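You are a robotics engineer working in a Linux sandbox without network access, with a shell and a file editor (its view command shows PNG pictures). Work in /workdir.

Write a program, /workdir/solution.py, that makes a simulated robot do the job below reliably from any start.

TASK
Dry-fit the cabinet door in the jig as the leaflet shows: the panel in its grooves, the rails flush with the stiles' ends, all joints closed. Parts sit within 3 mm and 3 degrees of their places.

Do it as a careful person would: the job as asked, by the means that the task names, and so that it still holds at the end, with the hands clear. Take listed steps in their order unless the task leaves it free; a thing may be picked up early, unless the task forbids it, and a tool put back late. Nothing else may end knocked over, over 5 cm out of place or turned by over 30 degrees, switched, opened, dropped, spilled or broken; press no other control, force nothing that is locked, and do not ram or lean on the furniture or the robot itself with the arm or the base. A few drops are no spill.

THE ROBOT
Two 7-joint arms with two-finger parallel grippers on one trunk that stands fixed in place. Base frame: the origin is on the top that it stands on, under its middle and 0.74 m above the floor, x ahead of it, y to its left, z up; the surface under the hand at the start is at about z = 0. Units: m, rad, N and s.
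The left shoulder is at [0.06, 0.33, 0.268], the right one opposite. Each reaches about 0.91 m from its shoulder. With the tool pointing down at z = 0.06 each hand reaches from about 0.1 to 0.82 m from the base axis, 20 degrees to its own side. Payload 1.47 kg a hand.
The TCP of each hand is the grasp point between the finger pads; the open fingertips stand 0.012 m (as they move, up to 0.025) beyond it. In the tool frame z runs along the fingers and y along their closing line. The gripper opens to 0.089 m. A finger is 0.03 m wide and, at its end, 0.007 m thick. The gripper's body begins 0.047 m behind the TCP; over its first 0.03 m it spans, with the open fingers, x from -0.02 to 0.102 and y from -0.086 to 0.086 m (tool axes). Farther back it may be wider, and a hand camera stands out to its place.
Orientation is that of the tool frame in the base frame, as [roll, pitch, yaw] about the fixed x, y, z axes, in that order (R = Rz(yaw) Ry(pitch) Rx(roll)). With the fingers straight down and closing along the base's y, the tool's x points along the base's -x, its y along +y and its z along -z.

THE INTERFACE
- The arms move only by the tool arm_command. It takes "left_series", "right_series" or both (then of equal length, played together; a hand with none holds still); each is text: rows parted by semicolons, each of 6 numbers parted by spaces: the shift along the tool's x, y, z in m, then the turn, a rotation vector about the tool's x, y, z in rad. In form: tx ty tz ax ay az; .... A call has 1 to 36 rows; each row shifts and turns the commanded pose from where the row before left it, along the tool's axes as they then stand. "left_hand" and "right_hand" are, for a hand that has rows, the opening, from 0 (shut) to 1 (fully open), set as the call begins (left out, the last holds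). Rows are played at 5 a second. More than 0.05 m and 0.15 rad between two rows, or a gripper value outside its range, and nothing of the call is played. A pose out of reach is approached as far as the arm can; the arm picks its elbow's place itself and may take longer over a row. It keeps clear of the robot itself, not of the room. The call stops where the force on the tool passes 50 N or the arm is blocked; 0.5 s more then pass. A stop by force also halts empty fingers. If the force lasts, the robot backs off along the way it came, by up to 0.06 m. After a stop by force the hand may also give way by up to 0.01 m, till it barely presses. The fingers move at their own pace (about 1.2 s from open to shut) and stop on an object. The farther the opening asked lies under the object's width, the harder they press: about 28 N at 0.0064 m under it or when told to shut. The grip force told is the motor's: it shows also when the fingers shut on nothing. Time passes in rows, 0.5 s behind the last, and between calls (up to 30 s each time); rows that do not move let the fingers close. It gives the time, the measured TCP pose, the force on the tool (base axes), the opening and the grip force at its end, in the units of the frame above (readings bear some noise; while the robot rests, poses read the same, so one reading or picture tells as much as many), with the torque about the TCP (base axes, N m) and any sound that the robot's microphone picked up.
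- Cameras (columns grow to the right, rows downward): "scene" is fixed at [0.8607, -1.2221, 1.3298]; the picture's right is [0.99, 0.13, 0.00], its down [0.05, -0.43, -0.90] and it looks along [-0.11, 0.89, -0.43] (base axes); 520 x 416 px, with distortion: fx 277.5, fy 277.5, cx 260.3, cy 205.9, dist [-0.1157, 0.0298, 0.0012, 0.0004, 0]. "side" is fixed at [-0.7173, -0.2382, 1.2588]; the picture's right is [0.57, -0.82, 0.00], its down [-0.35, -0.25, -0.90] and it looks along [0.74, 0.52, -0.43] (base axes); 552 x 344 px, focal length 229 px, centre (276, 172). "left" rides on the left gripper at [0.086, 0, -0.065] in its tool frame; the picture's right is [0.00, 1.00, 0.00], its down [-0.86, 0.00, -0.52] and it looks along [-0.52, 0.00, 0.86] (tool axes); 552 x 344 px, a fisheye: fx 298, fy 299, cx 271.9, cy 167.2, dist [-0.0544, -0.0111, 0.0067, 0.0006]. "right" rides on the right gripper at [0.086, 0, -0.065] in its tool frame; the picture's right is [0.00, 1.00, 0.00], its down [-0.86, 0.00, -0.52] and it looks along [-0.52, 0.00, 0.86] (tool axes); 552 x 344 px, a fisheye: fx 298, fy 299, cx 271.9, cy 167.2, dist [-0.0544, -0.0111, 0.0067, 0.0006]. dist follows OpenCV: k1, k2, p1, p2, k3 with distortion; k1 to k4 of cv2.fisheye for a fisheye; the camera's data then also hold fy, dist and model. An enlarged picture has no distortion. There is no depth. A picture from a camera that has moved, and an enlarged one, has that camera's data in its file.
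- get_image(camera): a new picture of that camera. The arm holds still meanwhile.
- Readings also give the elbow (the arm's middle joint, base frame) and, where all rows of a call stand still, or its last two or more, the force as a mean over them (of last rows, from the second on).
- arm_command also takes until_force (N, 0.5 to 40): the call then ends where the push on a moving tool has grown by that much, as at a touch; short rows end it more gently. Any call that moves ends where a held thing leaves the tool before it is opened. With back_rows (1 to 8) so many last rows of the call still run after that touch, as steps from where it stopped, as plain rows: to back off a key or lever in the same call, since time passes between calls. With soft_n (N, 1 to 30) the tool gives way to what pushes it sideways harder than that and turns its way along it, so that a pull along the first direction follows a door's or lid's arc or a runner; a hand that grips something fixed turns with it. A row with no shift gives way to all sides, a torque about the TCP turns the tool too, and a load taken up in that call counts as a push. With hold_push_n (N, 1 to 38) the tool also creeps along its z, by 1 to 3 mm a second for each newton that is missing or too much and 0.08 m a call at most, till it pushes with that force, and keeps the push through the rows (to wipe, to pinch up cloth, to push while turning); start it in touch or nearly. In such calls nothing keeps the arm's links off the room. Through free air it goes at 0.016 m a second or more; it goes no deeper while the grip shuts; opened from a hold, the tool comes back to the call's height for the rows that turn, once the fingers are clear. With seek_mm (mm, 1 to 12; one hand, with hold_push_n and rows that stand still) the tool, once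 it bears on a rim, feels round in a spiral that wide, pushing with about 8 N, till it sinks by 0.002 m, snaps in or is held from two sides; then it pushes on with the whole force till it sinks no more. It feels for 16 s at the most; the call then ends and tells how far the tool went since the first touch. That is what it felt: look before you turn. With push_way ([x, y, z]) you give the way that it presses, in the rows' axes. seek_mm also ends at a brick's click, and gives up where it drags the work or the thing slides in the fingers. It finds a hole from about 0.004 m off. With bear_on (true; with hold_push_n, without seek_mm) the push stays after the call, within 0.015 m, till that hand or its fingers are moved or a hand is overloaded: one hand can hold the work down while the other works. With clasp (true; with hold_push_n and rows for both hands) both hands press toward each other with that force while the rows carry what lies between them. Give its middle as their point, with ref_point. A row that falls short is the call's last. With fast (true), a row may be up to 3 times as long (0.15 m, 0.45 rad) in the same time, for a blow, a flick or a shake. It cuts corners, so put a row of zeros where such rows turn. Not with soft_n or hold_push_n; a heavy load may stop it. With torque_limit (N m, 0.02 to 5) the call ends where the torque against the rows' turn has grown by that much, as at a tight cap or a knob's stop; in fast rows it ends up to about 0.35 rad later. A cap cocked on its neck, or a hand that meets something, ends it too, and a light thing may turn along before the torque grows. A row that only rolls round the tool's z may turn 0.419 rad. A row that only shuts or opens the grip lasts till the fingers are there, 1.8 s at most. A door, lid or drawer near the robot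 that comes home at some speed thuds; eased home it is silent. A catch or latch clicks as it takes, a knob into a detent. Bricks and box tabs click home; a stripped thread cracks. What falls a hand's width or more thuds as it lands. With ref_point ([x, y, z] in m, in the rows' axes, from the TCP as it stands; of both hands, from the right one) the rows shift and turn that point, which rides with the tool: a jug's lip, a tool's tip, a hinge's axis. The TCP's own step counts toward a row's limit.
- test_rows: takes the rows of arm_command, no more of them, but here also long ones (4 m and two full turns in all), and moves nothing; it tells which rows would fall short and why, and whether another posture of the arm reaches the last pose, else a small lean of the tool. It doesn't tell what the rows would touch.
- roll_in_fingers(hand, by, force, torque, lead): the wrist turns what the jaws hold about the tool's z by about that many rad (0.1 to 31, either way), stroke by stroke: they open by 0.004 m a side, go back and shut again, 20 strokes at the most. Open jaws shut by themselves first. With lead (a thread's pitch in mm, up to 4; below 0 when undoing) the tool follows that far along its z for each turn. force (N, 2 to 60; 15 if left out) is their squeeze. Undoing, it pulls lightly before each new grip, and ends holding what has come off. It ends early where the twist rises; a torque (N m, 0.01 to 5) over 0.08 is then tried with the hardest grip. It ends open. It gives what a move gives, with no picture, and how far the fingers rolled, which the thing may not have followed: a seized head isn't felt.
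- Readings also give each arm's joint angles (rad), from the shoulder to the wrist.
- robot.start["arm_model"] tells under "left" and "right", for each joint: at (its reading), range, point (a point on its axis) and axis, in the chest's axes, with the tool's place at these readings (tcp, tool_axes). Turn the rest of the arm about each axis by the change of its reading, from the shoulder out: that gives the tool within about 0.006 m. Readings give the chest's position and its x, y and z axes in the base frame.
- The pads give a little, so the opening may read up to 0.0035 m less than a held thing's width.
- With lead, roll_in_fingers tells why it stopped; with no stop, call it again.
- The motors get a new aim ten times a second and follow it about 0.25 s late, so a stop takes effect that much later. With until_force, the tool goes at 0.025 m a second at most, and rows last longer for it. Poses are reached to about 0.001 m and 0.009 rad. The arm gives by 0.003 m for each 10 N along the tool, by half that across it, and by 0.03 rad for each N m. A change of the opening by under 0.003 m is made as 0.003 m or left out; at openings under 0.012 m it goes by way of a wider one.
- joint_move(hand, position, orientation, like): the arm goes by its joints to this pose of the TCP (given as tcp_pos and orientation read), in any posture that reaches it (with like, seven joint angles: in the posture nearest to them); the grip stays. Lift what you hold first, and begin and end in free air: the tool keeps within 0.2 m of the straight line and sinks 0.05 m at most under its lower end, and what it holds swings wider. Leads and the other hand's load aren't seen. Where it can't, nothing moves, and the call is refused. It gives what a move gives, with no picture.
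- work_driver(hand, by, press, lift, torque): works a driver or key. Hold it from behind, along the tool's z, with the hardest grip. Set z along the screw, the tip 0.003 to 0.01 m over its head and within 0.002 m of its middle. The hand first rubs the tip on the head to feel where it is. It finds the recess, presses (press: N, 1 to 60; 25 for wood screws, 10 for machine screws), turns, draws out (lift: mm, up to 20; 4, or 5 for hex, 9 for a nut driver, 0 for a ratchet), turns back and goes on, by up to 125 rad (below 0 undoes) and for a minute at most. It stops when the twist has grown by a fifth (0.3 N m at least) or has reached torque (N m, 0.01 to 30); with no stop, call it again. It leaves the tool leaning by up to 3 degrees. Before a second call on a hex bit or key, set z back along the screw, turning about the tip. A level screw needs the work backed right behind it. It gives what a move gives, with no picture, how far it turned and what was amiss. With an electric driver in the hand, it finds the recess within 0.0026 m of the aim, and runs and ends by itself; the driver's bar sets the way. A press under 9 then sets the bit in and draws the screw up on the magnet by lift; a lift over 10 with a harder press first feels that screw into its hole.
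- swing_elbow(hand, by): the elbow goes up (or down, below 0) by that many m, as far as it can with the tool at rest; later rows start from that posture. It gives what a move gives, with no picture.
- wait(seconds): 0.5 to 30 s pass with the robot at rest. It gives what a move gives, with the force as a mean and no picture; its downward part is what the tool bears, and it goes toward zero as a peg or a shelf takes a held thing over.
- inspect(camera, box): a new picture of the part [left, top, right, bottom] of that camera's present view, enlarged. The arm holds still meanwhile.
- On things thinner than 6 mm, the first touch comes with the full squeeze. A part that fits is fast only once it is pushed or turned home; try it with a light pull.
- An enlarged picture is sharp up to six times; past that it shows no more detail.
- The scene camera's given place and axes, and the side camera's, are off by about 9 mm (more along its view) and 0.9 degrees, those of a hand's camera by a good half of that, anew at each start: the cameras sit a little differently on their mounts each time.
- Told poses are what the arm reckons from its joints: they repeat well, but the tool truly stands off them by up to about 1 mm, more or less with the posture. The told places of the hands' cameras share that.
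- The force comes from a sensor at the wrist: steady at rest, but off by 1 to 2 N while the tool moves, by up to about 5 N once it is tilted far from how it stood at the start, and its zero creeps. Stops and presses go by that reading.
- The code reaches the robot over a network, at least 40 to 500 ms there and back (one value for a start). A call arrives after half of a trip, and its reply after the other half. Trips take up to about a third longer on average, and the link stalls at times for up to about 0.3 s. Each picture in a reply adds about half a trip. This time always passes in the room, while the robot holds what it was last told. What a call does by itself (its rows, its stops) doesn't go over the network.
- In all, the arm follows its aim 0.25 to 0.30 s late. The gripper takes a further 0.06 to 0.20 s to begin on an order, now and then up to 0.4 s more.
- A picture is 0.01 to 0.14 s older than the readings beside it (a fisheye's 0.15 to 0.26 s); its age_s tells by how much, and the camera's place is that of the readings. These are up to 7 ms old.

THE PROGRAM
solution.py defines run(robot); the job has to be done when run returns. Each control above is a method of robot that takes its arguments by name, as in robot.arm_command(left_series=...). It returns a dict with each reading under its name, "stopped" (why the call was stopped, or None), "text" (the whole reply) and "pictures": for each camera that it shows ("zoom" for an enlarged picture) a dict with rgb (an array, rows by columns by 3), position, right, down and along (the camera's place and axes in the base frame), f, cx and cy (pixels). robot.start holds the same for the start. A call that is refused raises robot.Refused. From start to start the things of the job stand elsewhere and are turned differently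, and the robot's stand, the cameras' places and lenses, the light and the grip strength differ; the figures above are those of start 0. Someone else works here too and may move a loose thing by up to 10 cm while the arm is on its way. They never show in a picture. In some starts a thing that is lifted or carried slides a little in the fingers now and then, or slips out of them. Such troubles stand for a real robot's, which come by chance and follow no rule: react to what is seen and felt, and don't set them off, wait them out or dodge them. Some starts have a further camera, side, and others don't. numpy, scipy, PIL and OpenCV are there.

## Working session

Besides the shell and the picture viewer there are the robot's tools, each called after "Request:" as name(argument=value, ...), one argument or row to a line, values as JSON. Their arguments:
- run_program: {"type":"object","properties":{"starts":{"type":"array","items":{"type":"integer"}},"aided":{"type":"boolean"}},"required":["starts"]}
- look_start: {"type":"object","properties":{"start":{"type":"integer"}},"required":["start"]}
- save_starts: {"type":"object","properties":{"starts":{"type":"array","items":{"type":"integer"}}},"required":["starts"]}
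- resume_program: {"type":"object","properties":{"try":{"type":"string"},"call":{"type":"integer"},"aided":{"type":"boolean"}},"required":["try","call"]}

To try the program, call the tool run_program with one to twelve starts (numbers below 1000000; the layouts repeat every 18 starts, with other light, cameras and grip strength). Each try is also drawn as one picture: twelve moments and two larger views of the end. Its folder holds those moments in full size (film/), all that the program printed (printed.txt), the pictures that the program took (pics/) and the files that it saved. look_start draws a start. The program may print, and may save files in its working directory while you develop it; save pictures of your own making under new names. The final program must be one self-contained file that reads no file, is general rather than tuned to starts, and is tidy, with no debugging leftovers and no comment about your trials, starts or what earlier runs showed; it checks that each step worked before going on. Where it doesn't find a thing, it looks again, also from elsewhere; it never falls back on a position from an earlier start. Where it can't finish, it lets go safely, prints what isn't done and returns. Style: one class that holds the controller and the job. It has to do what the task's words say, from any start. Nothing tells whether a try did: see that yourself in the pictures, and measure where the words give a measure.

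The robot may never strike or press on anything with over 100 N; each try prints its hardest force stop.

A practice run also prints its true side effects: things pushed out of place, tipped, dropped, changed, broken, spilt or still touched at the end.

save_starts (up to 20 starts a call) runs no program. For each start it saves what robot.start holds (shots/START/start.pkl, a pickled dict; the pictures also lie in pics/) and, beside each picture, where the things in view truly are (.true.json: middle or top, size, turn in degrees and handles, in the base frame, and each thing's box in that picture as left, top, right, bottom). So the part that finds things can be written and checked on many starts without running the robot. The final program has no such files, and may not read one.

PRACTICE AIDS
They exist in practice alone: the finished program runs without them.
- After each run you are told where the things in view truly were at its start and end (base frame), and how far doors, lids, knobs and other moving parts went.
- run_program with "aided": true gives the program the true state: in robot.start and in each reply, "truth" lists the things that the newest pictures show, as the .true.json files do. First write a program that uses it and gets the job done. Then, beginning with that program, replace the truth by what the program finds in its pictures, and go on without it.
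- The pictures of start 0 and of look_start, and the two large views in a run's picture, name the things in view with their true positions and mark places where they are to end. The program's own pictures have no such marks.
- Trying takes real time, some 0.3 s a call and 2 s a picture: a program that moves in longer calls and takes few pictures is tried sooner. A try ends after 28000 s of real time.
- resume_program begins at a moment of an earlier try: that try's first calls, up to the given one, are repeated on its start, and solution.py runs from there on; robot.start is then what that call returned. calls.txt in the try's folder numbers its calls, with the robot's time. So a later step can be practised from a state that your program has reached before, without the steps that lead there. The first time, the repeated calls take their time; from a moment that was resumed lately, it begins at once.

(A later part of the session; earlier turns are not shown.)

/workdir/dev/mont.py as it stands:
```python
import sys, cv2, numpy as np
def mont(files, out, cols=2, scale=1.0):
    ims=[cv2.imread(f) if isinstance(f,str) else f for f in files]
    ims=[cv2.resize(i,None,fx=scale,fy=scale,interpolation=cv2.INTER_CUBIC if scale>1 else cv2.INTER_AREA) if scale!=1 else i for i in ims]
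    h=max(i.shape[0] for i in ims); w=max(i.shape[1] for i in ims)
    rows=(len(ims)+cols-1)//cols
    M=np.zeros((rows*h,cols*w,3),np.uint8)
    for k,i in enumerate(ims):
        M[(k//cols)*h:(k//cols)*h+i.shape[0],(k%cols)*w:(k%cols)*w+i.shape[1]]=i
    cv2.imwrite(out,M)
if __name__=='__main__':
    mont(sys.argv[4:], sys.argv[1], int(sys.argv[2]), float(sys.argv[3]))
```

```bash
cd /workdir && cat src/00_head.py src/10_shape.py
```

```text
"""Dry-fit a cabinet door upright in its jig: bottom stile, two rails, panel, top stile.

Poses are 4 x 4 matrices in the base frame. Lengths are in m; shapes are drawn up in mm.
"""
import itertools
from types import SimpleNamespace as Record

import cv2
import numpy as np
from scipy.spatial import ConvexHull
from scipy.spatial.distance import cdist
from scipy.spatial.transform import Rotation


def frame(shift=(0, 0, 0), turn=(0, 0, 0)):
    """Pose from a shift and a turn, given as a rotation vector or matrix."""
    pose = np.eye(4)
    pose[:3, :3] = turn if np.ndim(turn) == 2 else Rotation.from_rotvec(turn).as_matrix()
    pose[:3, 3] = shift
    return pose


def motion(pose):
    """Shift and rotation vector of a pose, or of a stack of poses."""
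    turn = Rotation.from_matrix(pose[..., :3, :3]).as_rotvec()
    return np.concatenate([pose[..., :3, 3], turn], -1)


def moved(pose, points):
    """Points carried by a pose, or by each of a stack of poses."""
    return points @ np.swapaxes(pose[..., :3, :3], -1, -2) + pose[..., None, :3, 3]


def length(vectors):
    return np.sqrt(np.einsum('...i,...i', vectors, vectors))


def unit(vectors):
    return vectors / (length(vectors)[..., None] + 1e-12)


inverse = np.linalg.inv


class DoorFitter:
    OTHER = {'left': 'right', 'right': 'left'}
    REST = {'left': [-0.45, 0.35, 0, 1.25, 0, 1.55, 0], 'right': [-0.2, 0, 0, 1.6, 0, 1.55, 0]}

    # ------------------------------------------------------------------ shapes

    @staticmethod
    def prism(outline, axis, low, high):
        """The two end faces of a convex outline drawn out along an axis."""
        return np.array([np.insert(np.array(outline, float), axis, end, axis=1) for end in (low, high)]) / 1000

    def block(self, x0, x1, y0, y1, z0, z1):
        return self.prism([(x0, y0), (x1, y0), (x1, y1), (x0, y1)], 2, z0, z1)

    def shape(self, prisms, step=0.004):
        """A solid of prisms: its faces' planes and points along its sharp edges, with their directions."""
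        planes = [np.unique(ConvexHull(p.reshape(-1, 3)).equations.round(7), axis=0) for p in prisms]
        points, ways = [], []
        for ends in prisms:
            for a, b in [*zip(*ends), *zip(ends.reshape(-1, 3), np.roll(ends, 1, 1).reshape(-1, 3))]:
                count = max(1, round(length(b - a) / step))
                points += list(np.linspace(a, b, 2 * count + 1)[1::2])
                ways += [unit(b - a)] * count
        shape = Record(planes=planes, corners=np.vstack([p.reshape(-1, 3) for p in prisms]))
        points, ways = np.array(points), np.array(ways)
        across = unit(np.cross(ways, [0.53, 0.61, 0.59]))
        angles = np.linspace(0, 2 * np.pi, 72, endpoint=False)[:, None, None]
        ring = points + 2e-4 * (np.cos(angles) * across + np.sin(angles) * np.cross(ways, across))
        filled = (self.depth(shape, ring) < 1e-6).mean(0)
        sharp = (np.abs(filled - 0.5) > 0.03) & (filled < 0.97)
        shape.points, shape.ways = points[sharp], ways[sharp]
        shape.low, shape.high = shape.corners.min(0), shape.corners.max(0)
        return shape

    @staticmethod
    def depth(shape, points):
        """How far points lie outside a shape, at least; negative inside."""
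        flat = points.reshape(-1, 3).T
        return np.min([(p[:, :3] @ flat + p[:, 3:]).max(0) for p in shape.planes], 0).reshape(points.shape[:-1])

    @staticmethod
    def hidden(thing, eye, points):
        """Which points the thing hides from the eye."""
        local = moved(inverse(thing.pose), np.vstack([eye, points]))
        hidden = np.zeros(len(points), bool)
        for planes in thing.shape.planes:
            rate = planes[:, :3] @ (local[1:] - local[0]).T + 1e-12
            cut = -(planes[:, :3] @ local[0] + planes[:, 3] + 2e-4)[:, None] / rate
            hidden |= np.where(rate < 0, cut, 0).max(0) < np.where(rate > 0, cut, 1).min(0)
        return hidden

    def jig_shape(self):
        """Steel plate, wooden base, two end posts and four cheeks; x runs along the door."""
        prisms = [self.block(-145, 145, -70, 70, 0, 8), self.block(-145, 145, -50, 50, 8, 20)]
        for a in (1, -1):
            post = np.array([(121, 20), (145, 20), (145, 110), (125, 110), (121, 102)])
            cheek = np.array([(10, 20), (40, 20), (40, 50), (13, 50), (10, 45.7)])
            prisms.append(self.prism(post * [a, 1], 1, -19, 19))
            prisms += [self.prism(cheek * [b, 1], 0, 50 * a, 110 * a) for b in (1, -1)]
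        return self.shape(prisms, 0.006)

    def room_shape(self):
        """Bench top, the stud that stands in it and the rod on that stud, from the stud's foot."""
        ring = [(8.3 * np.cos(a), 460 + 8.3 * np.sin(a)) for a in np.arange(4) * np.pi / 2]
        return self.shape([self.block(-140, 702, -1080, 133, -2, 0), self.block(-45, 45, 0, 89, 0, 900),
                           self.prism(ring, 1, -374, 0)], 0.012)

    def leaflet_shape(self):
        """The sheet, leaning back toward +y."""
        return self.shape([self.prism([(-96.5, 7), (-95.5, 6.4), (53, 263.6), (52, 264.2)], 0, -210, 210)], 0.012)

    @staticmethod
    def fingertip(opening):
        """How far the fingertips stand beyond the TCP: the fingers swing on parallel links."""
        return np.sqrt(0.055 ** 2 - (opening / 2 - 0.009) ** 2) - 0.030

    def hand_shape(self, opening):
        """Fingers, their links, the gripper's body and the camera, in the tool frame."""
        key = round(opening * 500)
        if key not in self.hand_shapes:
            tip = 1000 * self.fingertip(opening)
            finger = np.array([(0, 0), (7, 0), (33, -56), (33, -68), (0, -68)]) + [key, tip]
            prisms = [self.prism(finger * [a, 1], 0, -15.5, 15.5) for a in (1, -1)]
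            prisms += [self.block(-20, 20, -key / 2 - 64, key / 2 + 64, -90, -45),
                       self.block(-40, 40, -52, 52, -200, -77), self.block(40, 103, -20, 20, -120, -46),
                       self.block(-75, -40, -25, 25, -125, -77)]
            self.hand_shapes[key] = self.shape(prisms, 0.005)
        return self.hand_shapes[key]

    def hand(self, hand):
        return Record(shape=self.hand_shape(self.state[hand + '_grip_width']), pose=self.tool(hand))
```

```bash
cd /workdir && cat src/20_arm.py src/30_look.py
```

```text
    # ------------------------------------------------------------------ arms

    # Joint ranges that keep well off the stops and keep the hand off its own forearm.
    LOW = np.array([-2.5, -1.7, -2.5, 0.6, -2.3, 0.0, -2.75])
    HIGH = np.array([2.5, 1.7, 2.5, 2.65, 2.3, 2.55, 2.75])
    # Each link is the hull of a few balls (x, y, z, radius): right arm, all joints at zero.
    LINKS = [[(0, 75, 270, 50), (0, 73, 375, 50), (0, 0, 385, 47)],
             [(0, 0, 440, 43), (0, 0, 498, 42), (47, 35, 564, 38), (53, -40, 560, 41)],
             [(53, -73, 560, 40), (-26, -72, 646, 39), (-25, 0, 642, 43), (-25, 0, 715, 43)],
             [(-25, 0, 745, 42), (-25, -50, 830, 32), (-25, -53, 903, 37)],
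             [(-25, 25, 903, 37), (-25, -20, 903, 37), (-101, 0, 893, 38), (-101, 0, 960, 40)],
             [(-101, 0, 1000, 40), (-101, 0, 1080, 40)]]
    # Fingers and camera as balls in the tool frame.
    HAND = [(0, 57, -60, 32), (0, -57, -60, 32), (0, 50, -20, 24), (0, -50, -20, 24), (0, 40, 5, 22),
            (0, -40, 5, 22), (0, 0, 5, 24), (88, 0, -68, 26), (60, 0, -100, 18), (-45, 0, -90, 30)]

    def build_arm(self, hand):
        """Screw axes and collision balls of an arm, with all its joints at zero."""
        told = self.robot.start['arm_model'][hand]
        undo, screws = frame([0, 0, 0.268]), []
        for point, axis, angle in zip(told['point'], unit(np.array(told['axis'])), told['at']):
            point, axis = moved(undo, np.array([point]))[0], undo[:3, :3] @ axis
            screw = np.zeros((4, 4))
            screw[:3] = np.c_[np.cross(np.eye(3), axis), np.cross(point, axis)]
            screws.append(screw)
            undo = frame(point, -axis * angle) @ frame(-point) @ undo
        axes = Rotation.from_matrix(np.transpose(told['tool_axes'])).as_matrix()
        tool = undo @ frame(told['tcp'], axes)
        side = 1 if hand == 'left' else -1
        foot = np.array([0.06, 0.33 * side, 0])
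        balls = []
        for corners in self.LINKS:
            corners = np.array(corners) / 1000 * [1, -side, 1, 1] + np.r_[foot, 0]
            between = [np.linspace(a, b, int(length(a - b) / 0.025) + 2)[1:-1]
                       for a, b in itertools.combinations(corners, 2)]
            balls.append(np.vstack([corners, *between]))
        return Record(hand=hand, screws=np.array(screws), tool=tool, foot=foot, balls=balls,
                      elbow=foot + [[0.0525, 0, 0.561]], load=None, mount=Record(pose=np.eye(4)))

    def joints(self, hand):
        return np.array(self.state[hand + '_joint angles'])

    def tool(self, hand):
        turn = Rotation.from_euler('xyz', self.state[hand + '_orientation']).as_matrix()
        return frame(self.state[hand + '_tcp_pos'], turn)

    def links(self, hand, postures):
        """How each link is displaced from the zero posture: [posture, link, 4, 4]."""
        screws, angles = self.arms[hand].screws, np.atleast_2d(postures)[..., None, None]
        links = np.eye(4) + np.sin(angles) * screws + (1 - np.cos(angles)) * (screws @ screws)
        for i in range(1, 7):
            links[:, i] = links[:, i - 1] @ links[:, i]
        return links

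    def forward(self, hand, postures):
        """Tool poses and Jacobians, with turns weighted by 0.3 m."""
        arm, links = self.arms[hand], self.links(hand, postures)
        tools = links[:, 6] @ arm.tool
        axes = np.einsum('bnij,nj->bni', links[..., :3, :3], arm.screws[:, [2, 0, 1], [1, 2, 0]])
        shifts = np.einsum('bnij,nj->bni', links[..., :3, :3], arm.screws[:, :3, 3])
        shifts += np.cross(axes, tools[:, None, :3, 3] - links[..., :3, 3])
        return tools, np.concatenate([shifts, 0.3 * axes], 2).transpose(0, 2, 1)

    def elbow_height(self, hand, postures):
        return moved(self.links(hand, postures)[:, 2], self.arms[hand].elbow)[:, 0, 2]

    def swivel(self, hand, postures):
        """The joint motion that leaves the tool at rest, the elbow's rise along it, the arm's ease."""
        _, gains, ways = np.linalg.svd(self.forward(hand, postures)[1])
        way = ways[:, 6]
        rise = (self.elbow_height(hand, postures + 1e-3 * way) - self.elbow_height(hand, postures - 1e-3 * way)) / 2e-3
        return way, rise, gains[:, 5]

    def reach(self, hand, postures, tools, rounds):
        """Bring postures to tool poses by the least joint motion, as the rows do."""
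        for _ in range(rounds):
            now, jacobian = self.forward(hand, postures)
            turn = motion(tools @ inverse(now))[:, 3:]
            miss = np.c_[(tools - now)[:, :3, 3], 0.3 * turn]
            across = jacobian.transpose(0, 2, 1)
            step = (across @ np.linalg.solve(jacobian @ across + 2e-5 * np.eye(6), miss[..., None]))[..., 0]
            postures = postures + step / np.maximum(1, length(step) / 0.5)[:, None]
        return postures, length(miss)

    def predict(self, hand, posture, tools):
        """The postures that rows through these tool poses lead to; None if one is out of reach."""
        postures = [posture[None]]
        for tool in tools:
            posture, miss = self.reach(hand, postures[-1], tool, 4)
            if miss[0] > 0.002:
                return None
            postures.append(posture)
        return np.vstack(postures)

    def body(self, hand, postures):
        """Per link: the balls' middles [posture, ball, 3] and their radii. The last is hand and load."""
        arm, links = self.arms[hand], self.links(hand, postures)
        grip = np.array(self.HAND) / 1000
        if arm.load:
            middles = moved(arm.load.in_hand, arm.load.shape.filling)
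            grip = np.r_[grip, np.c_[middles, np.full(len(middles), 0.018)]]
        carriers = [*links[:, 1:].transpose(1, 0, 2, 3), links[:, 6] @ arm.tool]
        return [(moved(pose, balls[:, :3]), balls[:, 3]) for pose, balls in zip(carriers, [*arm.balls, grip])]

    @staticmethod
    def box(low, high, pose=np.eye(4), rounding=0.0):
        low, high = np.array(low), np.array(high)
        return Record(into=inverse(pose @ frame((low + high) / 2)), half=(high - low) / 2, rounding=rounding)

    @staticmethod
    def distance(box, points):
        out = np.abs(points @ box.into[:3, :3].T + box.into[:3, 3]) - box.half
        deepest = np.maximum(np.maximum(out[..., 0], out[..., 1]), out[..., 2])
        return length(np.maximum(out, 0)) + np.minimum(deepest, 0) - box.rounding

    def gaps(self, hand, postures, low=False, other=None):
        """Room between each link and each obstacle: [posture, pair].

        Gaps count for more near the shoulder, where a link strays less from its plan. Unless low,
        the hand has to stay above the work. other is the other arm's posture, by default its present one.
        """
        peer, foot = self.OTHER[hand], self.arms[hand].foot
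        body = self.body(hand, postures)
        middles, radii = np.concatenate([m for m, _ in body], 1), np.concatenate([r for _, r in body])
        starts = np.cumsum([0] + [len(r) for _, r in body[:-1]])
        column = self.box(foot, foot + [0, 0, 0.3], rounding=0.1)
        ranges = [self.distance(box, middles) for box in [column, *self.work_space(), *self.fixtures()]]
        peer_body = self.body(peer, self.joints(peer) if other is None else other)
        peer_balls = np.vstack([np.c_[m[0], r] for m, r in peer_body])
        flat = middles.reshape(-1, 3)
        near = length(peer_balls[:, :3] - np.clip(peer_balls[:, :3], flat.min(0), flat.max(0))) < 0.2
        apart = (cdist(flat, peer_balls[near, :3]) - peer_balls[near, 3]).min(1, initial=0.15)
        ranges.append(apart.reshape(middles.shape[:2]))
        gaps = np.minimum.reduceat(np.stack(ranges, 2) - radii[:, None], starts, axis=1)
        gaps[:, :4, 0] = 1
        if low:
            gaps[:, 5:, 1:3] = 1
            gaps[:, 6, -1] = 1
        gaps[:, 0] *= 5
        gaps[:, 1] *= 1.5
        return gaps.reshape(len(gaps), -1)

    def strain(self, hand, postures, **where):
        """Terms that grow as a posture nears an obstacle, a joint stop or a singularity."""
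        postures = np.atleast_2d(postures)
        tight = np.maximum(1 - self.gaps(hand, postures, **where) / 0.06, 0) ** 2
        over = np.maximum(np.maximum(self.LOW - postures, postures - self.HIGH) + 0.15, 0)
        stiff = np.maximum(0.06 - self.swivel(hand, postures)[2], 0)
        return np.c_[12 * tight, 8 * over, 60 * stiff]

    def posture_for(self, hand, tool, **where):
        """The easiest posture that holds the tool at this pose, with its cost; (None, inf) if none does."""
        arm = self.arms[hand]
        wrist = tool[:3, 3] - 0.25 * tool[:3, 2] - arm.foot - [0, 0, 0.268]
        if length(wrist) > 0.71:
            return None, np.inf
        sense = arm.screws[0, 1, 0]
        bearing = np.arctan2(wrist[1], wrist[0]) * sense
        seeds = np.array([[bearing + a, 0.4 + 0.3 * abs(a), -a, 1.6, 0.4 * a, 1.3, 0]
                          for a in np.linspace(-1.6, 1.6, 17)])
        local = inverse(self.forward(hand, seeds)[0]) @ tool
        roll = np.arctan2(local[:, 1, 0] - local[:, 0, 1], local[:, 0, 0] + local[:, 1, 1])
        seeds[:, 6] = roll * np.sign(arm.screws[6, [2, 0, 1], [1, 2, 0]] @ arm.tool[:3, 2])
        postures, miss = self.reach(hand, seeds, tool, 12)
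        postures[:, 6] = (postures[:, 6] + np.pi) % (2 * np.pi) - np.pi
        postures = postures[(miss < 5e-4) & np.all((postures > self.LOW) & (postures < self.HIGH), 1)]
        if len(postures):
            postures = postures[self.gaps(hand, postures, **where).min(1) > 0.018]
        if not len(postures):
            return None, np.inf
        cost = length(self.strain(hand, postures, **where)) + 1.5 * postures[:, 2] ** 2
        return postures[cost.argmin()], cost.min()

    # ------------------------------------------------------------------ planning

    @staticmethod
    def spaced(path, step):
        """The same path through joint space, with evenly spaced nodes."""
        path = np.asarray(path)
        run = np.r_[0, np.cumsum(length(np.diff(path, axis=0) * [1, 1.5, 1, 1, 0.6, 0.6, 0.4]))]
        marks = np.linspace(0, run[-1], int(run[-1] / step) + 2)
        return np.transpose([np.interp(marks, run, angles) for angles in path.T])

    def explore(self, hand, start, goal):
        """A free path between two postures: trees grow from both till they meet."""
        trees = []
        for root in (start, goal):
            nodes = [root]
            while self.gaps(hand, nodes[-1]).min() < 0.02 and len(nodes) < 25:
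                tries = nodes[-1] + self.random.normal(0, 0.012, (60, 7))
                nodes.append(tries[length(self.strain(hand, tries)).argmin()])
            trees.append(Record(nodes=nodes, parents=list(range(-1, len(nodes) - 1))))

        def grow(tree, aim, need):
            last = length((np.array(tree.nodes) - aim) * [1, 1.5, 0.8, 0.8, 0.3, 0.3, 0.1]).argmin()
            line = self.spaced([tree.nodes[last], aim], 0.05)[1:]
            for piece in np.array_split(line, (len(line) + 3) // 4):
                if self.gaps(hand, piece).min() < need:
                    return False
                tree.nodes.append(piece[-1])
                tree.parents.append(last)
                last = len(tree.nodes) - 1
            return True

        def branch(tree, node):
            return (branch(tree, tree.parents[node]) if tree.parents[node] >= 0 else []) + [tree.nodes[node]]

        for attempt in range(6000):
            need = max(0.015 - attempt * 4e-6, 0.003)
            one, other = trees[attempt % 2], trees[1 - attempt % 2]
            count = len(one.nodes)
            if attempt:
                near = one.nodes[self.random.integers(count)]
                aim = near + self.random.uniform(0, 0.5) * (other.nodes[0] - near) + self.random.normal(0, 0.6, 7)
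                grow(one, np.clip(aim, self.LOW + 0.3, self.HIGH - 0.3), need)
            if (len(one.nodes) > count or not attempt) and grow(other, one.nodes[-1], need):
                return np.array(branch(trees[0], -1) + branch(trees[1], -1)[::-1])
        raise RuntimeError(f'the {hand} arm has no free way')

    def ease(self, hand, path, rounds):
        """Pull a path short, away from obstacles, and into motions that rows and elbow swings can make."""
        def terms(paths):
            steps = np.diff(paths, axis=1).reshape(-1, 7)
            middles = (paths[:, 1:] + paths[:, :-1]).reshape(-1, 7) / 2
            way, rise, _ = self.swivel(hand, middles)
            swing = way * (np.sum(way * steps, 1) * (1.5 + 8 * np.exp(-(rise / 0.035) ** 2)))[:, None]
            strain = self.strain(hand, middles) * np.sqrt(length(steps) ** 2 + 1e-4)[:, None]
            return np.c_[steps * [1, 1.5, 1, 1, 0.6, 0.6, 0.4], swing, strain].reshape(len(paths), len(path) - 1, -1)

        for turn in range(rounds):
            path = self.spaced(path, 0.12) if turn % 5 == 0 else path
            count = len(path)
            if count < 3:
                break
            nudged = np.tile(path, (15, 1, 1))
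            for k in range(14):
                nudged[k, k // 7::2, k % 7] += 1e-4
            values = terms(nudged)
            slopes = ((values[:14] - values[14]) / 1e-4).transpose(1, 0, 2)
            curve, pull = np.zeros((7 * count, 7 * count)), np.zeros(7 * count)
            for i, slope in enumerate(slopes):
                slope, span = np.roll(slope, 7 * (i % 2), 0), slice(7 * i, 7 * i + 14)
                curve[span, span] += slope @ slope.T
                pull[span] += slope @ values[14, i]
            tries = np.tile(path, (6, 1, 1))
            for trial, damping in zip(tries, (0.02, 0.1, 0.5, 3, 30)):
                step = np.linalg.solve(curve[7:-7, 7:-7] + damping * np.eye(7 * count - 14), pull[7:-7])
                trial[1:-1] -= step.reshape(-1, 7) / max(1, np.abs(step).max() / 0.2)
            costs = (terms(tries) ** 2).sum((1, 2))
            path = tries[costs.argmin()]
            if costs.min() > 0.997 * costs[-1]:
                break
        return self.spaced(path, 0.06)

    # ------------------------------------------------------------------ moving

    @staticmethod
    def line(poses, step=0.03):
        """Poses along straight lines between the given ones, a row apart; the first is left out."""
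        out = []
        for a, b in zip(poses, poses[1:]):
            move = motion(inverse(a) @ b)
            count = int(max(length(move[:3]) / step, length(move[3:]) / (4 * step))) + 1
            out += [a @ frame(move[:3] * k / count, move[3:] * k / count) for k in range(1, count + 1)]
        return out

    def play(self, hand, poses, step=0.03, opening=None, **options):
        """Take the tool from where it stands through the poses. Returns why it stopped early, or None."""
        poses = [self.tool(hand), *poses]
        poses = np.array(poses[:1] + self.line(poses, step))
        rows = motion(inverse(poses[:-1]) @ poses[1:])
        if opening is not None:
            options[hand + '_hand'] = float(np.clip(opening / 0.089, 0, 1))
        for first in range(0, len(rows), 36):
            options[hand + '_series'] = ';'.join(' '.join(f'{v:.6f}' for v in row) for row in rows[first:first + 36])
            self.state = self.robot.arm_command(**options)
            if self.state['stopped']:
                return self.state['stopped']
        return None

    def swing(self, hand, aim):
        """Swing the elbow toward a posture, where its height tells the way."""
        now = self.joints(hand)
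        way = self.swivel(hand, now[None])[0][0]
        arc = now + np.linspace(0, way @ (aim - now), 5)[:, None] * way
        arc = self.reach(hand, arc, self.forward(hand, now)[0][0], 3)[0]
        rises = np.diff(self.elbow_height(hand, arc))
        rise = rises[np.cumprod(rises * rises[0] > 0) > 0].sum()
        if abs(rise) > 0.002 and abs(rises[0]) > 0.012 * length(arc[1] - arc[0]):
            self.state = self.robot.swing_elbow(hand=hand, by=float(rise))

    def travel(self, hand, goal):
        """Go to a posture over the work, in pieces short enough for the elbow to keep to the plan."""
        path = self.spaced([self.joints(hand), goal], 0.06)
        expected = self.predict(hand, path[0], self.forward(hand, path[1:])[0])
        if expected is None or length(expected[-1] - goal) > 0.5 or self.gaps(hand, expected).min() < 0.045:
            path = self.ease(hand, self.explore(hand, path[0], goal), 80)
        else:
            path = expected
        for _ in range(150):
            tools, room = self.forward(hand, path)[0], self.gaps(hand, path).min(1)
            posture, count = path[:1], 0
            while count < len(path) - 1:
                posture = self.reach(hand, posture, tools[count + 1], 3)[0]
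                elbows = self.body(hand, np.r_[posture, path[count + 1:count + 2]])[1][0]
                stray = length(elbows[0] - elbows[1]).max() + 0.001 * count
                if count and stray > max(0.4 * room[count + 1], 0.004):
                    break
                count += 1
            stopped = self.play(hand, tools[1:count + 1])
            if stopped:
                return stopped
            self.swing(hand, path[count])
            if count == len(path) - 1:
                return None
            path = self.ease(hand, np.vstack([self.joints(hand), path[count + 1:]]), 4)
        raise RuntimeError(f'the {hand} arm does not follow its plan')

    def fixtures(self):
        """Boxes round everything that stands fast near the arms."""
        boxes = [self.box([0, 0, -0.15], [0, 0, 0.59], frame([0, 0, 0.15], [0, -0.274, 0]), 0.02),
                 self.box([-0.11, -0.04, 0.78], [-0.11, 0.04, 0.78], rounding=0.05)]
        if self.wall.pose is not None:
            at = self.wall.pose
            boxes += [self.box([0, -0.366, 0.46], [0, 0, 0.46], at, 0.009),
                      self.box([-0.045, 0, 0], [0.045, 0.089, 2], at),
                      self.box([-0.05, 0.41, 0], [0.05, 2, 2], at),
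                      self.box([-1, -2, 0], [-0.3, 2, 2], at)]
        if self.leaflet.pose is not None:
            boxes.append(self.box([-0.21, 0, 0], [0.21, 0.002, 0.297], self.leaflet.pose @ self.SHEET))
        else:
            boxes.append(self.box([0.13, -0.25, 0], [0.33, 0.25, 0.265]))
        return boxes

    def work_space(self):
        """Two boxes that a travelling hand stays out of: the loose parts' and the door's."""
        loose = self.box([0.2, -0.8, -0.1], [0.8, 0.9, 0.11])
        if self.jig.pose is None:
            return [loose, loose]
        return [loose, self.box([-0.125, -0.012, 0], [0.125, 0.012, self.door_height], self.jig.pose)]

    # ------------------------------------------------------------------ looking

    def picture(self, hand, target, half_angle):
        """An enlarged picture from a hand's camera, centred on a point."""
        self.state = self.robot.wait(seconds=0.5)
        x, y, z = moved(inverse(self.tool(hand)), np.array([target]))[0] - [0.086, 0, -0.065]
        ray = unit(np.array([y, -0.855 * x - 0.518 * z, -0.518 * x + 0.855 * z]))
        middle = [272, 167] + 298 * np.arccos(ray[2]) * unit(ray[:2])
        middle = np.clip(middle, 30, [522, 314])
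        half = np.minimum(298 * half_angle, np.minimum(middle, [552, 344] - middle))
        box = [int(v) for v in np.r_[middle - half, middle + half]]
        return self.make_view(hand, self.robot.inspect(camera=hand, box=box)['pictures']['zoom'])

    def look(self, hand, target, offset, half_angle=0.5, upright=False):
        """Look at a point from about target + offset; None if the hand can't get there.

        With upright the camera leads on the far side of the hand, so that views from all round also roll it round.
        """
        target, now = np.array(target, float), self.joints(hand)
        for spread in (0, 0.1, 0.1, 0.15, 0.15, 0.2, 0.2, 0.25, 0.3, 0.3):
            eye = target + offset + self.random.normal(0, spread * length(offset), 3) * [1, 1, 0.4]
            ray = unit(target - eye)
            across = unit(np.cross([1e-3, 0, 1], ray))
            facing = frame(eye, np.c_[np.cross(across, ray), across, ray])
            best, least = None, np.inf
            for roll in np.arange(-3, 5) * np.pi / 4:
                tool = facing @ frame(turn=[0, 0, roll]) @ frame(turn=[0, 0.33, 0]) @ frame([-0.086, 0, 0.065])
                posture, cost = self.posture_for(hand, tool)
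                if posture is not None:
                    cost += 3 * abs(roll) if upright else length(posture - now)
                    best, least = (posture, cost) if cost < least else (best, least)
            if best is not None:
                self.travel(hand, best)
                return self.picture(hand, target, half_angle)
        return None
```

```bash
cd /workdir && cat src/40_fit.py dev/stub.py dev/watch.py dev/off.py dev/py
```

```text
    # ------------------------------------------------------------------ measuring

    def make_view(self, hand, picture):
        axes = Rotation.from_matrix(np.c_[picture['right'], picture['down'], picture['along']]).as_matrix()
        tone = cv2.GaussianBlur(np.log(picture['rgb'].astype(np.float32) + 20), (0, 0), 0.8)
        peer = self.OTHER[hand]
        balls = np.vstack([np.c_[m[0], r] for m, r in self.body(peer, self.joints(peer))[:6]])
        fingers = Record(shape=Record(planes=self.hand(hand).shape.planes[:2]), pose=self.tool(hand))
        return Record(arm=self.arms[hand], told=frame(picture['position'], axes), pose=np.eye(4), tone=tone,
                      focal=picture['f'], centre=np.array([picture['cx'], picture['cy']]) - 0.5,
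                      hands=[fingers, self.hand(peer)], balls=balls, edges={})

    @staticmethod
    def camera(view):
        """Where the camera truly was: as told, corrected for its mount and for this one view."""
        return view.told @ view.arm.mount.pose @ view.pose

    def pixels(self, view, points):
        local = moved(inverse(self.camera(view)), points)
        return view.centre + view.focal * local[..., :2] / np.maximum(local[..., 2:], 1e-3)

    def visible(self, view, points, things):
        """Which points lie in the picture and behind neither these things nor the robot."""
        eye, pixels = self.camera(view)[:3, 3], self.pixels(view, points)
        seen = np.all((pixels > 5) & (pixels < np.array(view.tone.shape[1::-1]) - 6), 1)
        for thing in [*things, *view.hands]:
            seen[seen] = ~self.hidden(thing, eye, points[seen])
        rays, balls = points[seen] - eye, view.balls[:, :3] - eye
        along = unit(rays) @ balls.T
        hit = (length(balls) ** 2 - along ** 2 < view.balls[:, 3] ** 2) & (along > 0) & (along < length(rays)[:, None])
        seen[seen] = ~hit.any(1)
        return seen

    def match(self, view, thing, chosen, reach):
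        """For edge points of a thing: the edge's normal in the picture, and offset and strength of the nearest step."""
        points = moved(thing.pose, thing.shape.points[chosen])
        pixels = self.pixels(view, points)
        along = unit(self.pixels(view, points + 1e-3 * thing.shape.ways[chosen] @ thing.pose[:3, :3].T) - pixels)
        normal = along[:, ::-1] * [-1, 1]
        marks = np.arange(-np.ceil(reach) - 2, np.ceil(reach) + 3)
        grid = (pixels[:, None] + marks[:, None] * normal[:, None]).astype(np.float32)
        along = along[:, None].astype(np.float32)
        profile = sum(cv2.remap(view.tone, grid + k * along, None, cv2.INTER_LINEAR, borderMode=cv2.BORDER_REPLICATE)
                      for k in (-3, -1.5, 0, 1.5, 3)) / 5
        slope = length(profile[:, 2:] - profile[:, :-2]) / 2
        before, at, after = slope[:, :-2], slope[:, 1:-1], slope[:, 2:]
        peak = (at >= before) & (at > after) & (at > 0.012)
        offsets = marks[2:-2] + peak * 0.5 * (before - after) / np.minimum(before - 2 * at + after, -1e-9)
        strength = peak * np.minimum(at / 0.05, 1)
        best = np.arange(len(points)), (strength * np.exp(-0.5 * (offsets / (0.6 * reach)) ** 2)).argmax(1)
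        return normal, offsets[best], strength[best]

    def adjust(self, things, views, free, reaches, others=()):
        """Shift poses till the things' edges lie on the pictures' edges, looking less far each round.

        free lists (record, leeway of its six degrees of freedom); a record is a thing, a view or a camera mount.
        """
        leeway = np.concatenate([spread for _, spread in free]) + 1e-9
        total = np.zeros(len(leeway))
        for turn, reach in enumerate(reaches):
            if turn % 3 == 0:
                pairs = [(view, thing, self.visible(view, moved(thing.pose, thing.shape.points), [*things, *others]))
                         for view in views for thing in things]
            rows = []
            for view, thing, seen in pairs:
                if not seen.any():
                    continue
                normal, offset, weight = self.match(view, thing, seen, reach)
                into = inverse(self.camera(view)) @ thing.pose
                own = thing.shape.points[seen]
                local = moved(into, own)
                slope = np.c_[normal, -np.sum(normal * local[:, :2], 1) / local[:, 2]] * view.focal / local[:, 2:]
                by_thing = np.c_[slope @ into[:3, :3], np.cross(own, slope @ into[:3, :3])]
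                by_camera = -np.c_[slope, np.cross(local, slope)]
                blocks = [by_thing if who is thing else by_camera * (who is view or who is view.arm.mount)
                          for who, _ in free]
                rows.append(np.column_stack([*blocks, offset, weight]))
            if not rows:
                return
            rows = np.vstack(rows)
            slopes, offsets, step = rows[:, :-2], rows[:, -2], np.zeros(len(leeway))
            for width in (1, 0.5, 0.3, 0.25):
                weighted = slopes.T * rows[:, -1] ** 2 / (1 + ((offsets - slopes @ step) / (width * reach)) ** 2)
                weighted /= reach ** 2
                step = np.linalg.solve(weighted @ slopes + np.diag(leeway ** -2.0),
                                       weighted @ offsets - total / leeway ** 2)
            total += step
            for (who, _), change in zip(free, step.reshape(-1, 6)):
                who.pose = who.pose @ frame(change[:3], change[3:])

    def support(self, thing, views, others=()):
        """The share of a thing's visible edges that the pictures bear out."""
        hits = [np.zeros(10)]
        for view in views:
            seen = self.visible(view, moved(thing.pose, thing.shape.points), [thing, *others])
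            if seen.any():
                _, offset, strength = self.match(view, thing, seen, 3)
                hits.append(strength * np.exp(-0.5 * (offset / 1.2) ** 2))
        return np.concatenate(hits).mean()

    @staticmethod
    def edge_map(view, blur):
        """At half size and for eight directions: how near a pixel is to an edge that runs that way."""
        if blur not in view.edges:
            gx, gy = (cv2.Sobel(view.tone, cv2.CV_32F, k, 1 - k, scale=1 / 8) for k in (1, 0))
            xx, xy, yy = (cv2.GaussianBlur((a * b).sum(2), (0, 0), 1) for a, b in ((gx, gx), (gx, gy), (gy, gy)))
            angle, strength = np.arctan2(-2 * xy, yy - xx), np.sqrt(np.hypot(2 * xy, yy - xx))
            ridge = cv2.Canny((gx * 4000).astype(np.int16), (gy * 4000).astype(np.int16), 36, 60, L2gradient=True) > 0
            maps = []
            for k in range(8):
                aligned, nearness = ridge & (np.cos(angle - k * np.pi / 4) > 0.8), 0
                for level in (0.015, 0.04):
                    away = cv2.distanceTransform(np.uint8(~(aligned & (strength > level))), cv2.DIST_L2, 3)[::2, ::2]
                    nearness = nearness + 0.5 * np.exp(-0.5 * np.minimum(away / blur, 9) ** 2)
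                maps.append(np.pad(nearness[1:-1, 1:-1], 1))
            view.edges[blur] = np.array(maps)
        return view.edges[blur]

    def on_edges(self, view, points, ways, blur):
        """How well edge points with their directions fall on the picture's edges, from 0 to 1."""
        edges, pixels = self.edge_map(view, blur), self.pixels(view, points)
        along = self.pixels(view, points + 1e-3 * ways) - pixels
        direction = np.rint(np.arctan2(along[..., 1], along[..., 0]) * 8 / np.pi).astype(int) % 8
        cell = np.clip(np.rint(pixels / 2), 0, np.array(edges.shape[:0:-1]) - 1).astype(int)
        return edges[direction, cell[..., 1], cell[..., 0]]

    @staticmethod
    def places(xs, ys, yaws):
        """A grid of poses on the bench."""
        poses = np.tile([frame(turn=[0, 0, yaw]) for yaw in yaws], (len(xs), len(ys), 1, 1, 1))
        poses[..., 0, 3], poses[..., 1, 3] = np.reshape(xs, (-1, 1, 1)), np.reshape(ys, (-1, 1))
        return poses.reshape(-1, 4, 4)

    def find_on_bench(self, thing, views, places, others=()):
        """Put an upright thing at the best of these places and return how well the pictures bear it out."""
        sample = self.random.permutation(len(thing.shape.points))[:70]
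        points, ways = thing.shape.points[sample], thing.shape.ways[sample]
        scores = np.concatenate([
            sum(self.on_edges(view, moved(some, points), ways @ some[:, :3, :3].transpose(0, 2, 1), 5).sum(1)
                for view in views) for some in np.array_split(places, len(places) // 2000 + 1)])
        found = []
        for _ in range(6):
            thing.pose = places[scores.argmax()]
            scores[length(moved(places - thing.pose, points[:8])).max(1) < 0.012] = 0
            self.adjust([thing], views, [(thing, self.ON_BENCH)], (8, 6, 4, 3, 2, 2), others)
            found.append((self.support(thing, views, others), thing.pose))
        quality, thing.pose = max(found, key=lambda entry: entry[0])
        return quality

    def find_steel_plate(self, views):
        """The place where two dark grey strips flank a wooden base."""
        grid = np.stack(np.meshgrid(np.arange(0, 1, 0.005), np.arange(-0.6, 0.6, 0.005), 0.008, indexing='ij'), -1)
        steel = 0
        for view in views:
            usual = np.median(view.tone, (0, 1))
            grey = view.tone[..., 0] - view.tone[..., 2] < usual[0] - usual[2] - 0.22
            dark = view.tone[..., 1] < usual[1] - 0.2
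            layers = np.dstack([grey & dark, grey]).astype(np.float32)
            steel = steel + cv2.remap(layers, self.pixels(view, grid[:, :, 0]).astype(np.float32), None, cv2.INTER_LINEAR)
        steel = cv2.GaussianBlur(steel, (0, 0), 1)
        places = self.places(np.arange(0.33, 0.68, 0.008), np.arange(-0.25, 0.3, 0.008), np.arange(0, np.pi, 0.05))
        scores = 0
        for y, layer, sign in ((0.06, 0, 1), (-0.06, 0, 1), (0, 1, -1), (0.09, 0, -0.5), (-0.09, 0, -0.5)):
            cell = np.rint(moved(places, np.linspace([-0.135, y, 0], [0.135, y, 0], 10)) / 0.005).astype(int)
            scores = scores + sign * steel[cell[..., 0], cell[..., 1] + 120, layer].sum(1)
        return places[scores.argmax()]

    SHEET = frame([0, -0.0965, 0.007], [-np.pi / 6, 0, 0])
    ON_BENCH = [0.01, 0.01, 0, 0, 0, 0.05]
    def __init__(self, robot):
        self.robot, self.state = robot, robot.start
        self.random = np.random.default_rng(0); self.hand_shapes = {}
        self.arms = {hand: self.build_arm(hand) for hand in self.OTHER}
        self.wall, self.leaflet, self.jig = Record(pose=None), Record(pose=None), Record(pose=None, shape=self.jig_shape())
        self.door_height = 0.11
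import pickle, time
np.set_printoptions(precision=3, suppress=True, linewidth=170)
class Watch:
    def __init__(s, r): s.r = r; s.start = r.start; s.Refused = r.Refused
    def __getattr__(s, n):
        def f(**k):
            o = getattr(s.r, n)(**k)
            for l in o['text'].split('\n'):
                if 'leant' in l or 'stopped' in l: print(n, l[:110], o.get('left_joint angles'), o.get('right_joint angles'))
            return o
        return f
import sys,types,glob,pickle,time,os; sys.path.insert(0,'/workdir/dev')
import numpy as np, cv2
from mont import mont
np.set_printoptions(precision=4,suppress=True,linewidth=200)
files=sorted(glob.glob('/workdir/src/*.py')); src=''.join(open(f).read() for f in files)
if '__init__' not in src: src+=open('/workdir/dev/stub.py').read()
open('/tmp/core.py','w').write(src); sys.path.insert(0,'/tmp'); from core import *
def fitter(n=14): return DoorFitter(Record(start=pickle.load(open(f'/workdir/shots/{n}/start.pkl','rb'))))
def load(run,f=None):
    f=f or fitter(); V=[]
    for c in pickle.load(open(f'/workdir/runs/{run}/pics.pkl','rb')):
        if c is None: V.append(None); continue
        if 'state' in c: f.state=c['state']
        else:
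            f.state=dict(f.state)
            for h,q in c['q'].items():
                T=f.forward(h,q)[0][0]; f.state.update({h+'_joint angles':q,h+'_tcp_pos':T[:3,3],h+'_orientation':Rotation.from_matrix(T[:3,:3]).as_euler('xyz')})
        v=f.make_view(c['hand'],c); v.rgb=c['rgb']; v.c=c; V.append(v)
    return f,V
def draw(f,v,things,scale=1.5):
    im=cv2.resize(v.rgb[:,:,::-1],None,fx=scale,fy=scale,interpolation=cv2.INTER_CUBIC)
    for t in things:
        X=moved(t.pose,t.shape.points)
        for p in (f.pixels(v,X[f.visible(v,X,things)])+.5)*scale-.5: cv2.circle(im,(int(p[0]*16),int(p[1]*16)),14,(255,0,0),-1,cv2.LINE_AA,4)
    return im
def calib(f,V,hand='right'):
    f.jig.pose=f.find_steel_plate(V); f.adjust([f.jig],V,[(f.jig,f.ON_BENCH),(f.arms[hand].mount,[.006,.006,.012,.012,.012,.012])],(20,16,16,12,12,8,8,6,4,3,2,2))
def ray(f,v,u,w):
    C=f.camera(v); return C[:3,3],unit(C[:3,:3]@np.r_[(np.array([u,w])-v.centre)/v.focal,1])
def tri(R):
    A=sum(np.eye(3)-np.outer(d,d) for o,d in R); return np.linalg.solve(A,sum((np.eye(3)-np.outer(d,d))@o for o,d in R))
#!/bin/sh
OMP_NUM_THREADS=1 OPENBLAS_NUM_THREADS=1 PYTHONPATH=/workdir/dev:$PYTHONPATH exec python3 "$@"
```

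```bash
cd /workdir && cat dev/collect1.py dev/fake.py dev/t_esc.py dev/pk.py dev/mont.py dev/lay.py; ls runs; python3 dev/pk.py view/a.png 4 0.8 016_start37:8,9,10,11 016_start5:9,10,11,12 016_start14:8,10,11,12
```

```text
    def make_view(self, hand, c):
        c['hand'] = hand; c['tool'] = self.tool(hand); c['q'] = {h: self.joints(h) for h in self.OTHER}; self.pics.append(c); return c
import pickle, time
class Watch:
    def __init__(s, r): s.r = r; s.start = r.start; s.Refused = r.Refused
    def __getattr__(s, n):
        def f(**k):
            o = getattr(s.r, n)(**k)
            for l in o['text'].split('\n'):
                if 'leant' in l or 'stopped' in l: print(n, l[:150], o.get('left_joint angles'), o.get('right_joint angles'))
            return o
        return f
def run(robot):
    f = DoorFitter(Watch(robot)); f.pics = []
    f.wall.pose = frame([0, .517, 0])
    V = [((.49,.03,.03), o, True) for o in ((-.14,0,.39),(.01,.12,.37),(.17,-.03,.36),(.01,-.23,.35))]
    V += [((.5,-.26,.03), o, False) for o in ((0,-.18,.36),(.2,0,.36),(0,.2,.36),(-.13,.02,.40))]
    V += [((.19,0,.14), o, False) for o in ((.33,-.35,.33),(.45,-.1,.33))]
    V += [((0,.38,.47), o, False) for o in ((.38,-.48,-.05),(.42,-.36,.19),(.3,-.5,.15))]
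    for t, o, u in V:
        if f.look('right', t, np.array(o), upright=u) is None: print('no view', t, o); f.pics.append(None)
    pickle.dump(f.pics, open('pics.pkl', 'wb')); print('cpu', time.process_time())
import numpy as np, pickle, time, sys
from scipy.spatial.transform import Rotation
class Fake:
    def __init__(s,n,S,drift=0.03):
        s.start=pickle.load(open(f'/workdir/shots/{n}/start.pkl','rb')); s.st=dict(s.start); s.S=S; s.rng=np.random.default_rng(n); s.drift=drift; s.trace=[]; s.calls=0; s.swings=0
    def put(s,h,q):
        T=s.f.forward(h,q)[0][0]; s.st=dict(s.st); s.st.update({h+'_joint angles':q,h+'_tcp_pos':T[:3,3],h+'_orientation':Rotation.from_matrix(T[:3,:3]).as_euler('xyz'),'stopped':None}); s.trace.append(q); return s.st
    def arm_command(s,**k):
        h='left' if 'left_series' in k else 'right'; q=np.array(s.st[h+'_joint angles']); T=s.f.tool(h); s.calls+=1; b=s.rng.normal(0,s.drift,7)
        for r in k[h+'_series'].split(';'):
            r=np.array(r.split(),float); T=T@s.S.frame(r[:3],r[3:]); q1=s.f.reach(h,q[None],T,4)[0]; q=s.f.reach(h,q1+b*np.linalg.norm(q1-q),T,3)[0][0]; s.put(h,q)
        return s.st
    def swing_elbow(s,hand,by):
        q=np.array(s.st[hand+'_joint angles']); T=s.f.forward(hand,q)[0][0]; z=s.f.elbow_height(hand,q)[0]+by; s.swings+=1
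        for i in range(100):
            w,r,_=s.f.swivel(hand,q[None])
            if (z-s.f.elbow_height(hand,q)[0])*by<=0 or abs(r[0])<.003: break
            q=s.f.reach(hand,q+w*np.sign(r*by)*.05,T,3)[0][0]; s.put(hand,q)
        return s.st
    def wait(s,seconds): return s.st
    def inspect(s,camera,box): s.boxes=getattr(s,'boxes',[])+[(box,s.st[camera+'_joint angles'])]; return {'text':'','pictures':{'zoom':{}}}
    Refused=Exception
import sys,types; sys.path.insert(0,'/workdir/dev')
from fake import *
np.set_printoptions(precision=2,suppress=True,linewidth=200)
S=types.ModuleType('S'); exec(''.join(open('/workdir/'+f).read() for f in ('src/00_head.py','src/20_arm.py','dev/stub.py')),S.__dict__)
for n in map(int,sys.argv[1:]):
    r=Fake(n,S); f=r.f=S.DoorFitter(r); f.wall.pose=S.frame([-.002,.517+.1*(n%18==1),0]); f.leaflet.pose=S.frame([.2,0,0],[0,0,np.pi/2])
    t=time.time(); f.travel('right',np.array(f.REST['right'])); c=r.calls; r.trace=[]; t1=time.time()
    f.travel('left',np.array(f.REST['left'])); Q=np.array(r.trace); g=f.gaps('left',Q)
    print(n,'right',c,round(t1-t,1),'left calls',r.calls-c,'swings',r.swings,'rows',len(Q),'t',round(time.time()-t1),'min gap',g[0].min().round(4),g.min().round(4),g[8:].min().round(4),Q[-1])
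    if len(sys.argv)==2: print(np.c_[Q,g.min(1)*100,f.forward('left',Q)[0][:,:3,3]][::6])
import sys,pickle; sys.path.insert(0,'/workdir/dev')
from mont import mont
out,cols,scale=sys.argv[1],int(sys.argv[2]),float(sys.argv[3]); ims=[]
for a in sys.argv[4:]:
    r,k=a.split(':'); P=pickle.load(open(f'/workdir/runs/{r}/pics.pkl','rb'))
    ims+=[P[int(i)]['rgb'][:,:,::-1].copy() for i in k.split(',')]
mont(ims,out,cols,scale)
import sys, cv2, numpy as np
def mont(files, out, cols=2, scale=1.0):
    ims=[cv2.imread(f) if isinstance(f,str) else f for f in files]
    ims=[cv2.resize(i,None,fx=scale,fy=scale,interpolation=cv2.INTER_CUBIC if scale>1 else cv2.INTER_AREA) if scale!=1 else i for i in ims]
    h=max(i.shape[0] for i in ims); w=max(i.shape[1] for i in ims)
    rows=(len(ims)+cols-1)//cols
    M=np.zeros((rows*h,cols*w,3),np.uint8)
    for k,i in enumerate(ims):
        M[(k//cols)*h:(k//cols)*h+i.shape[0],(k%cols)*w:(k%cols)*w+i.shape[1]]=i
    cv2.imwrite(out,M)
if __name__=='__main__':
    mont(sys.argv[4:], sys.argv[1], int(sys.argv[2]), float(sys.argv[3]))
LEAF={0:(.197,.043,80),1:(.19,.045,98),2:(.184,-.006,93),4:(.206,.033,92),5:(.174,.041,89),6:(.165,.003,87),7:(.169,.016,88),8:(.208,.033,89),9:(.197,.014,92),10:(.206,-.017,86),12:(.196,-.036,81),14:(.186,-.047,86),16:(.177,-.046,87),17:(.198,.042,88)}
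002_start0
003_start0
004_start0
005_start0
005_start1
005_start13
005_start2
005_start4
005_start6
006_start13
006_start3
008_start0
008_start11
008_start13
008_start14
008_start15
008_start3
008_start6
009_start14
010_start14
011_start14
012_start14
013_start14
016_start14
016_start37
016_start5
017_start14
```

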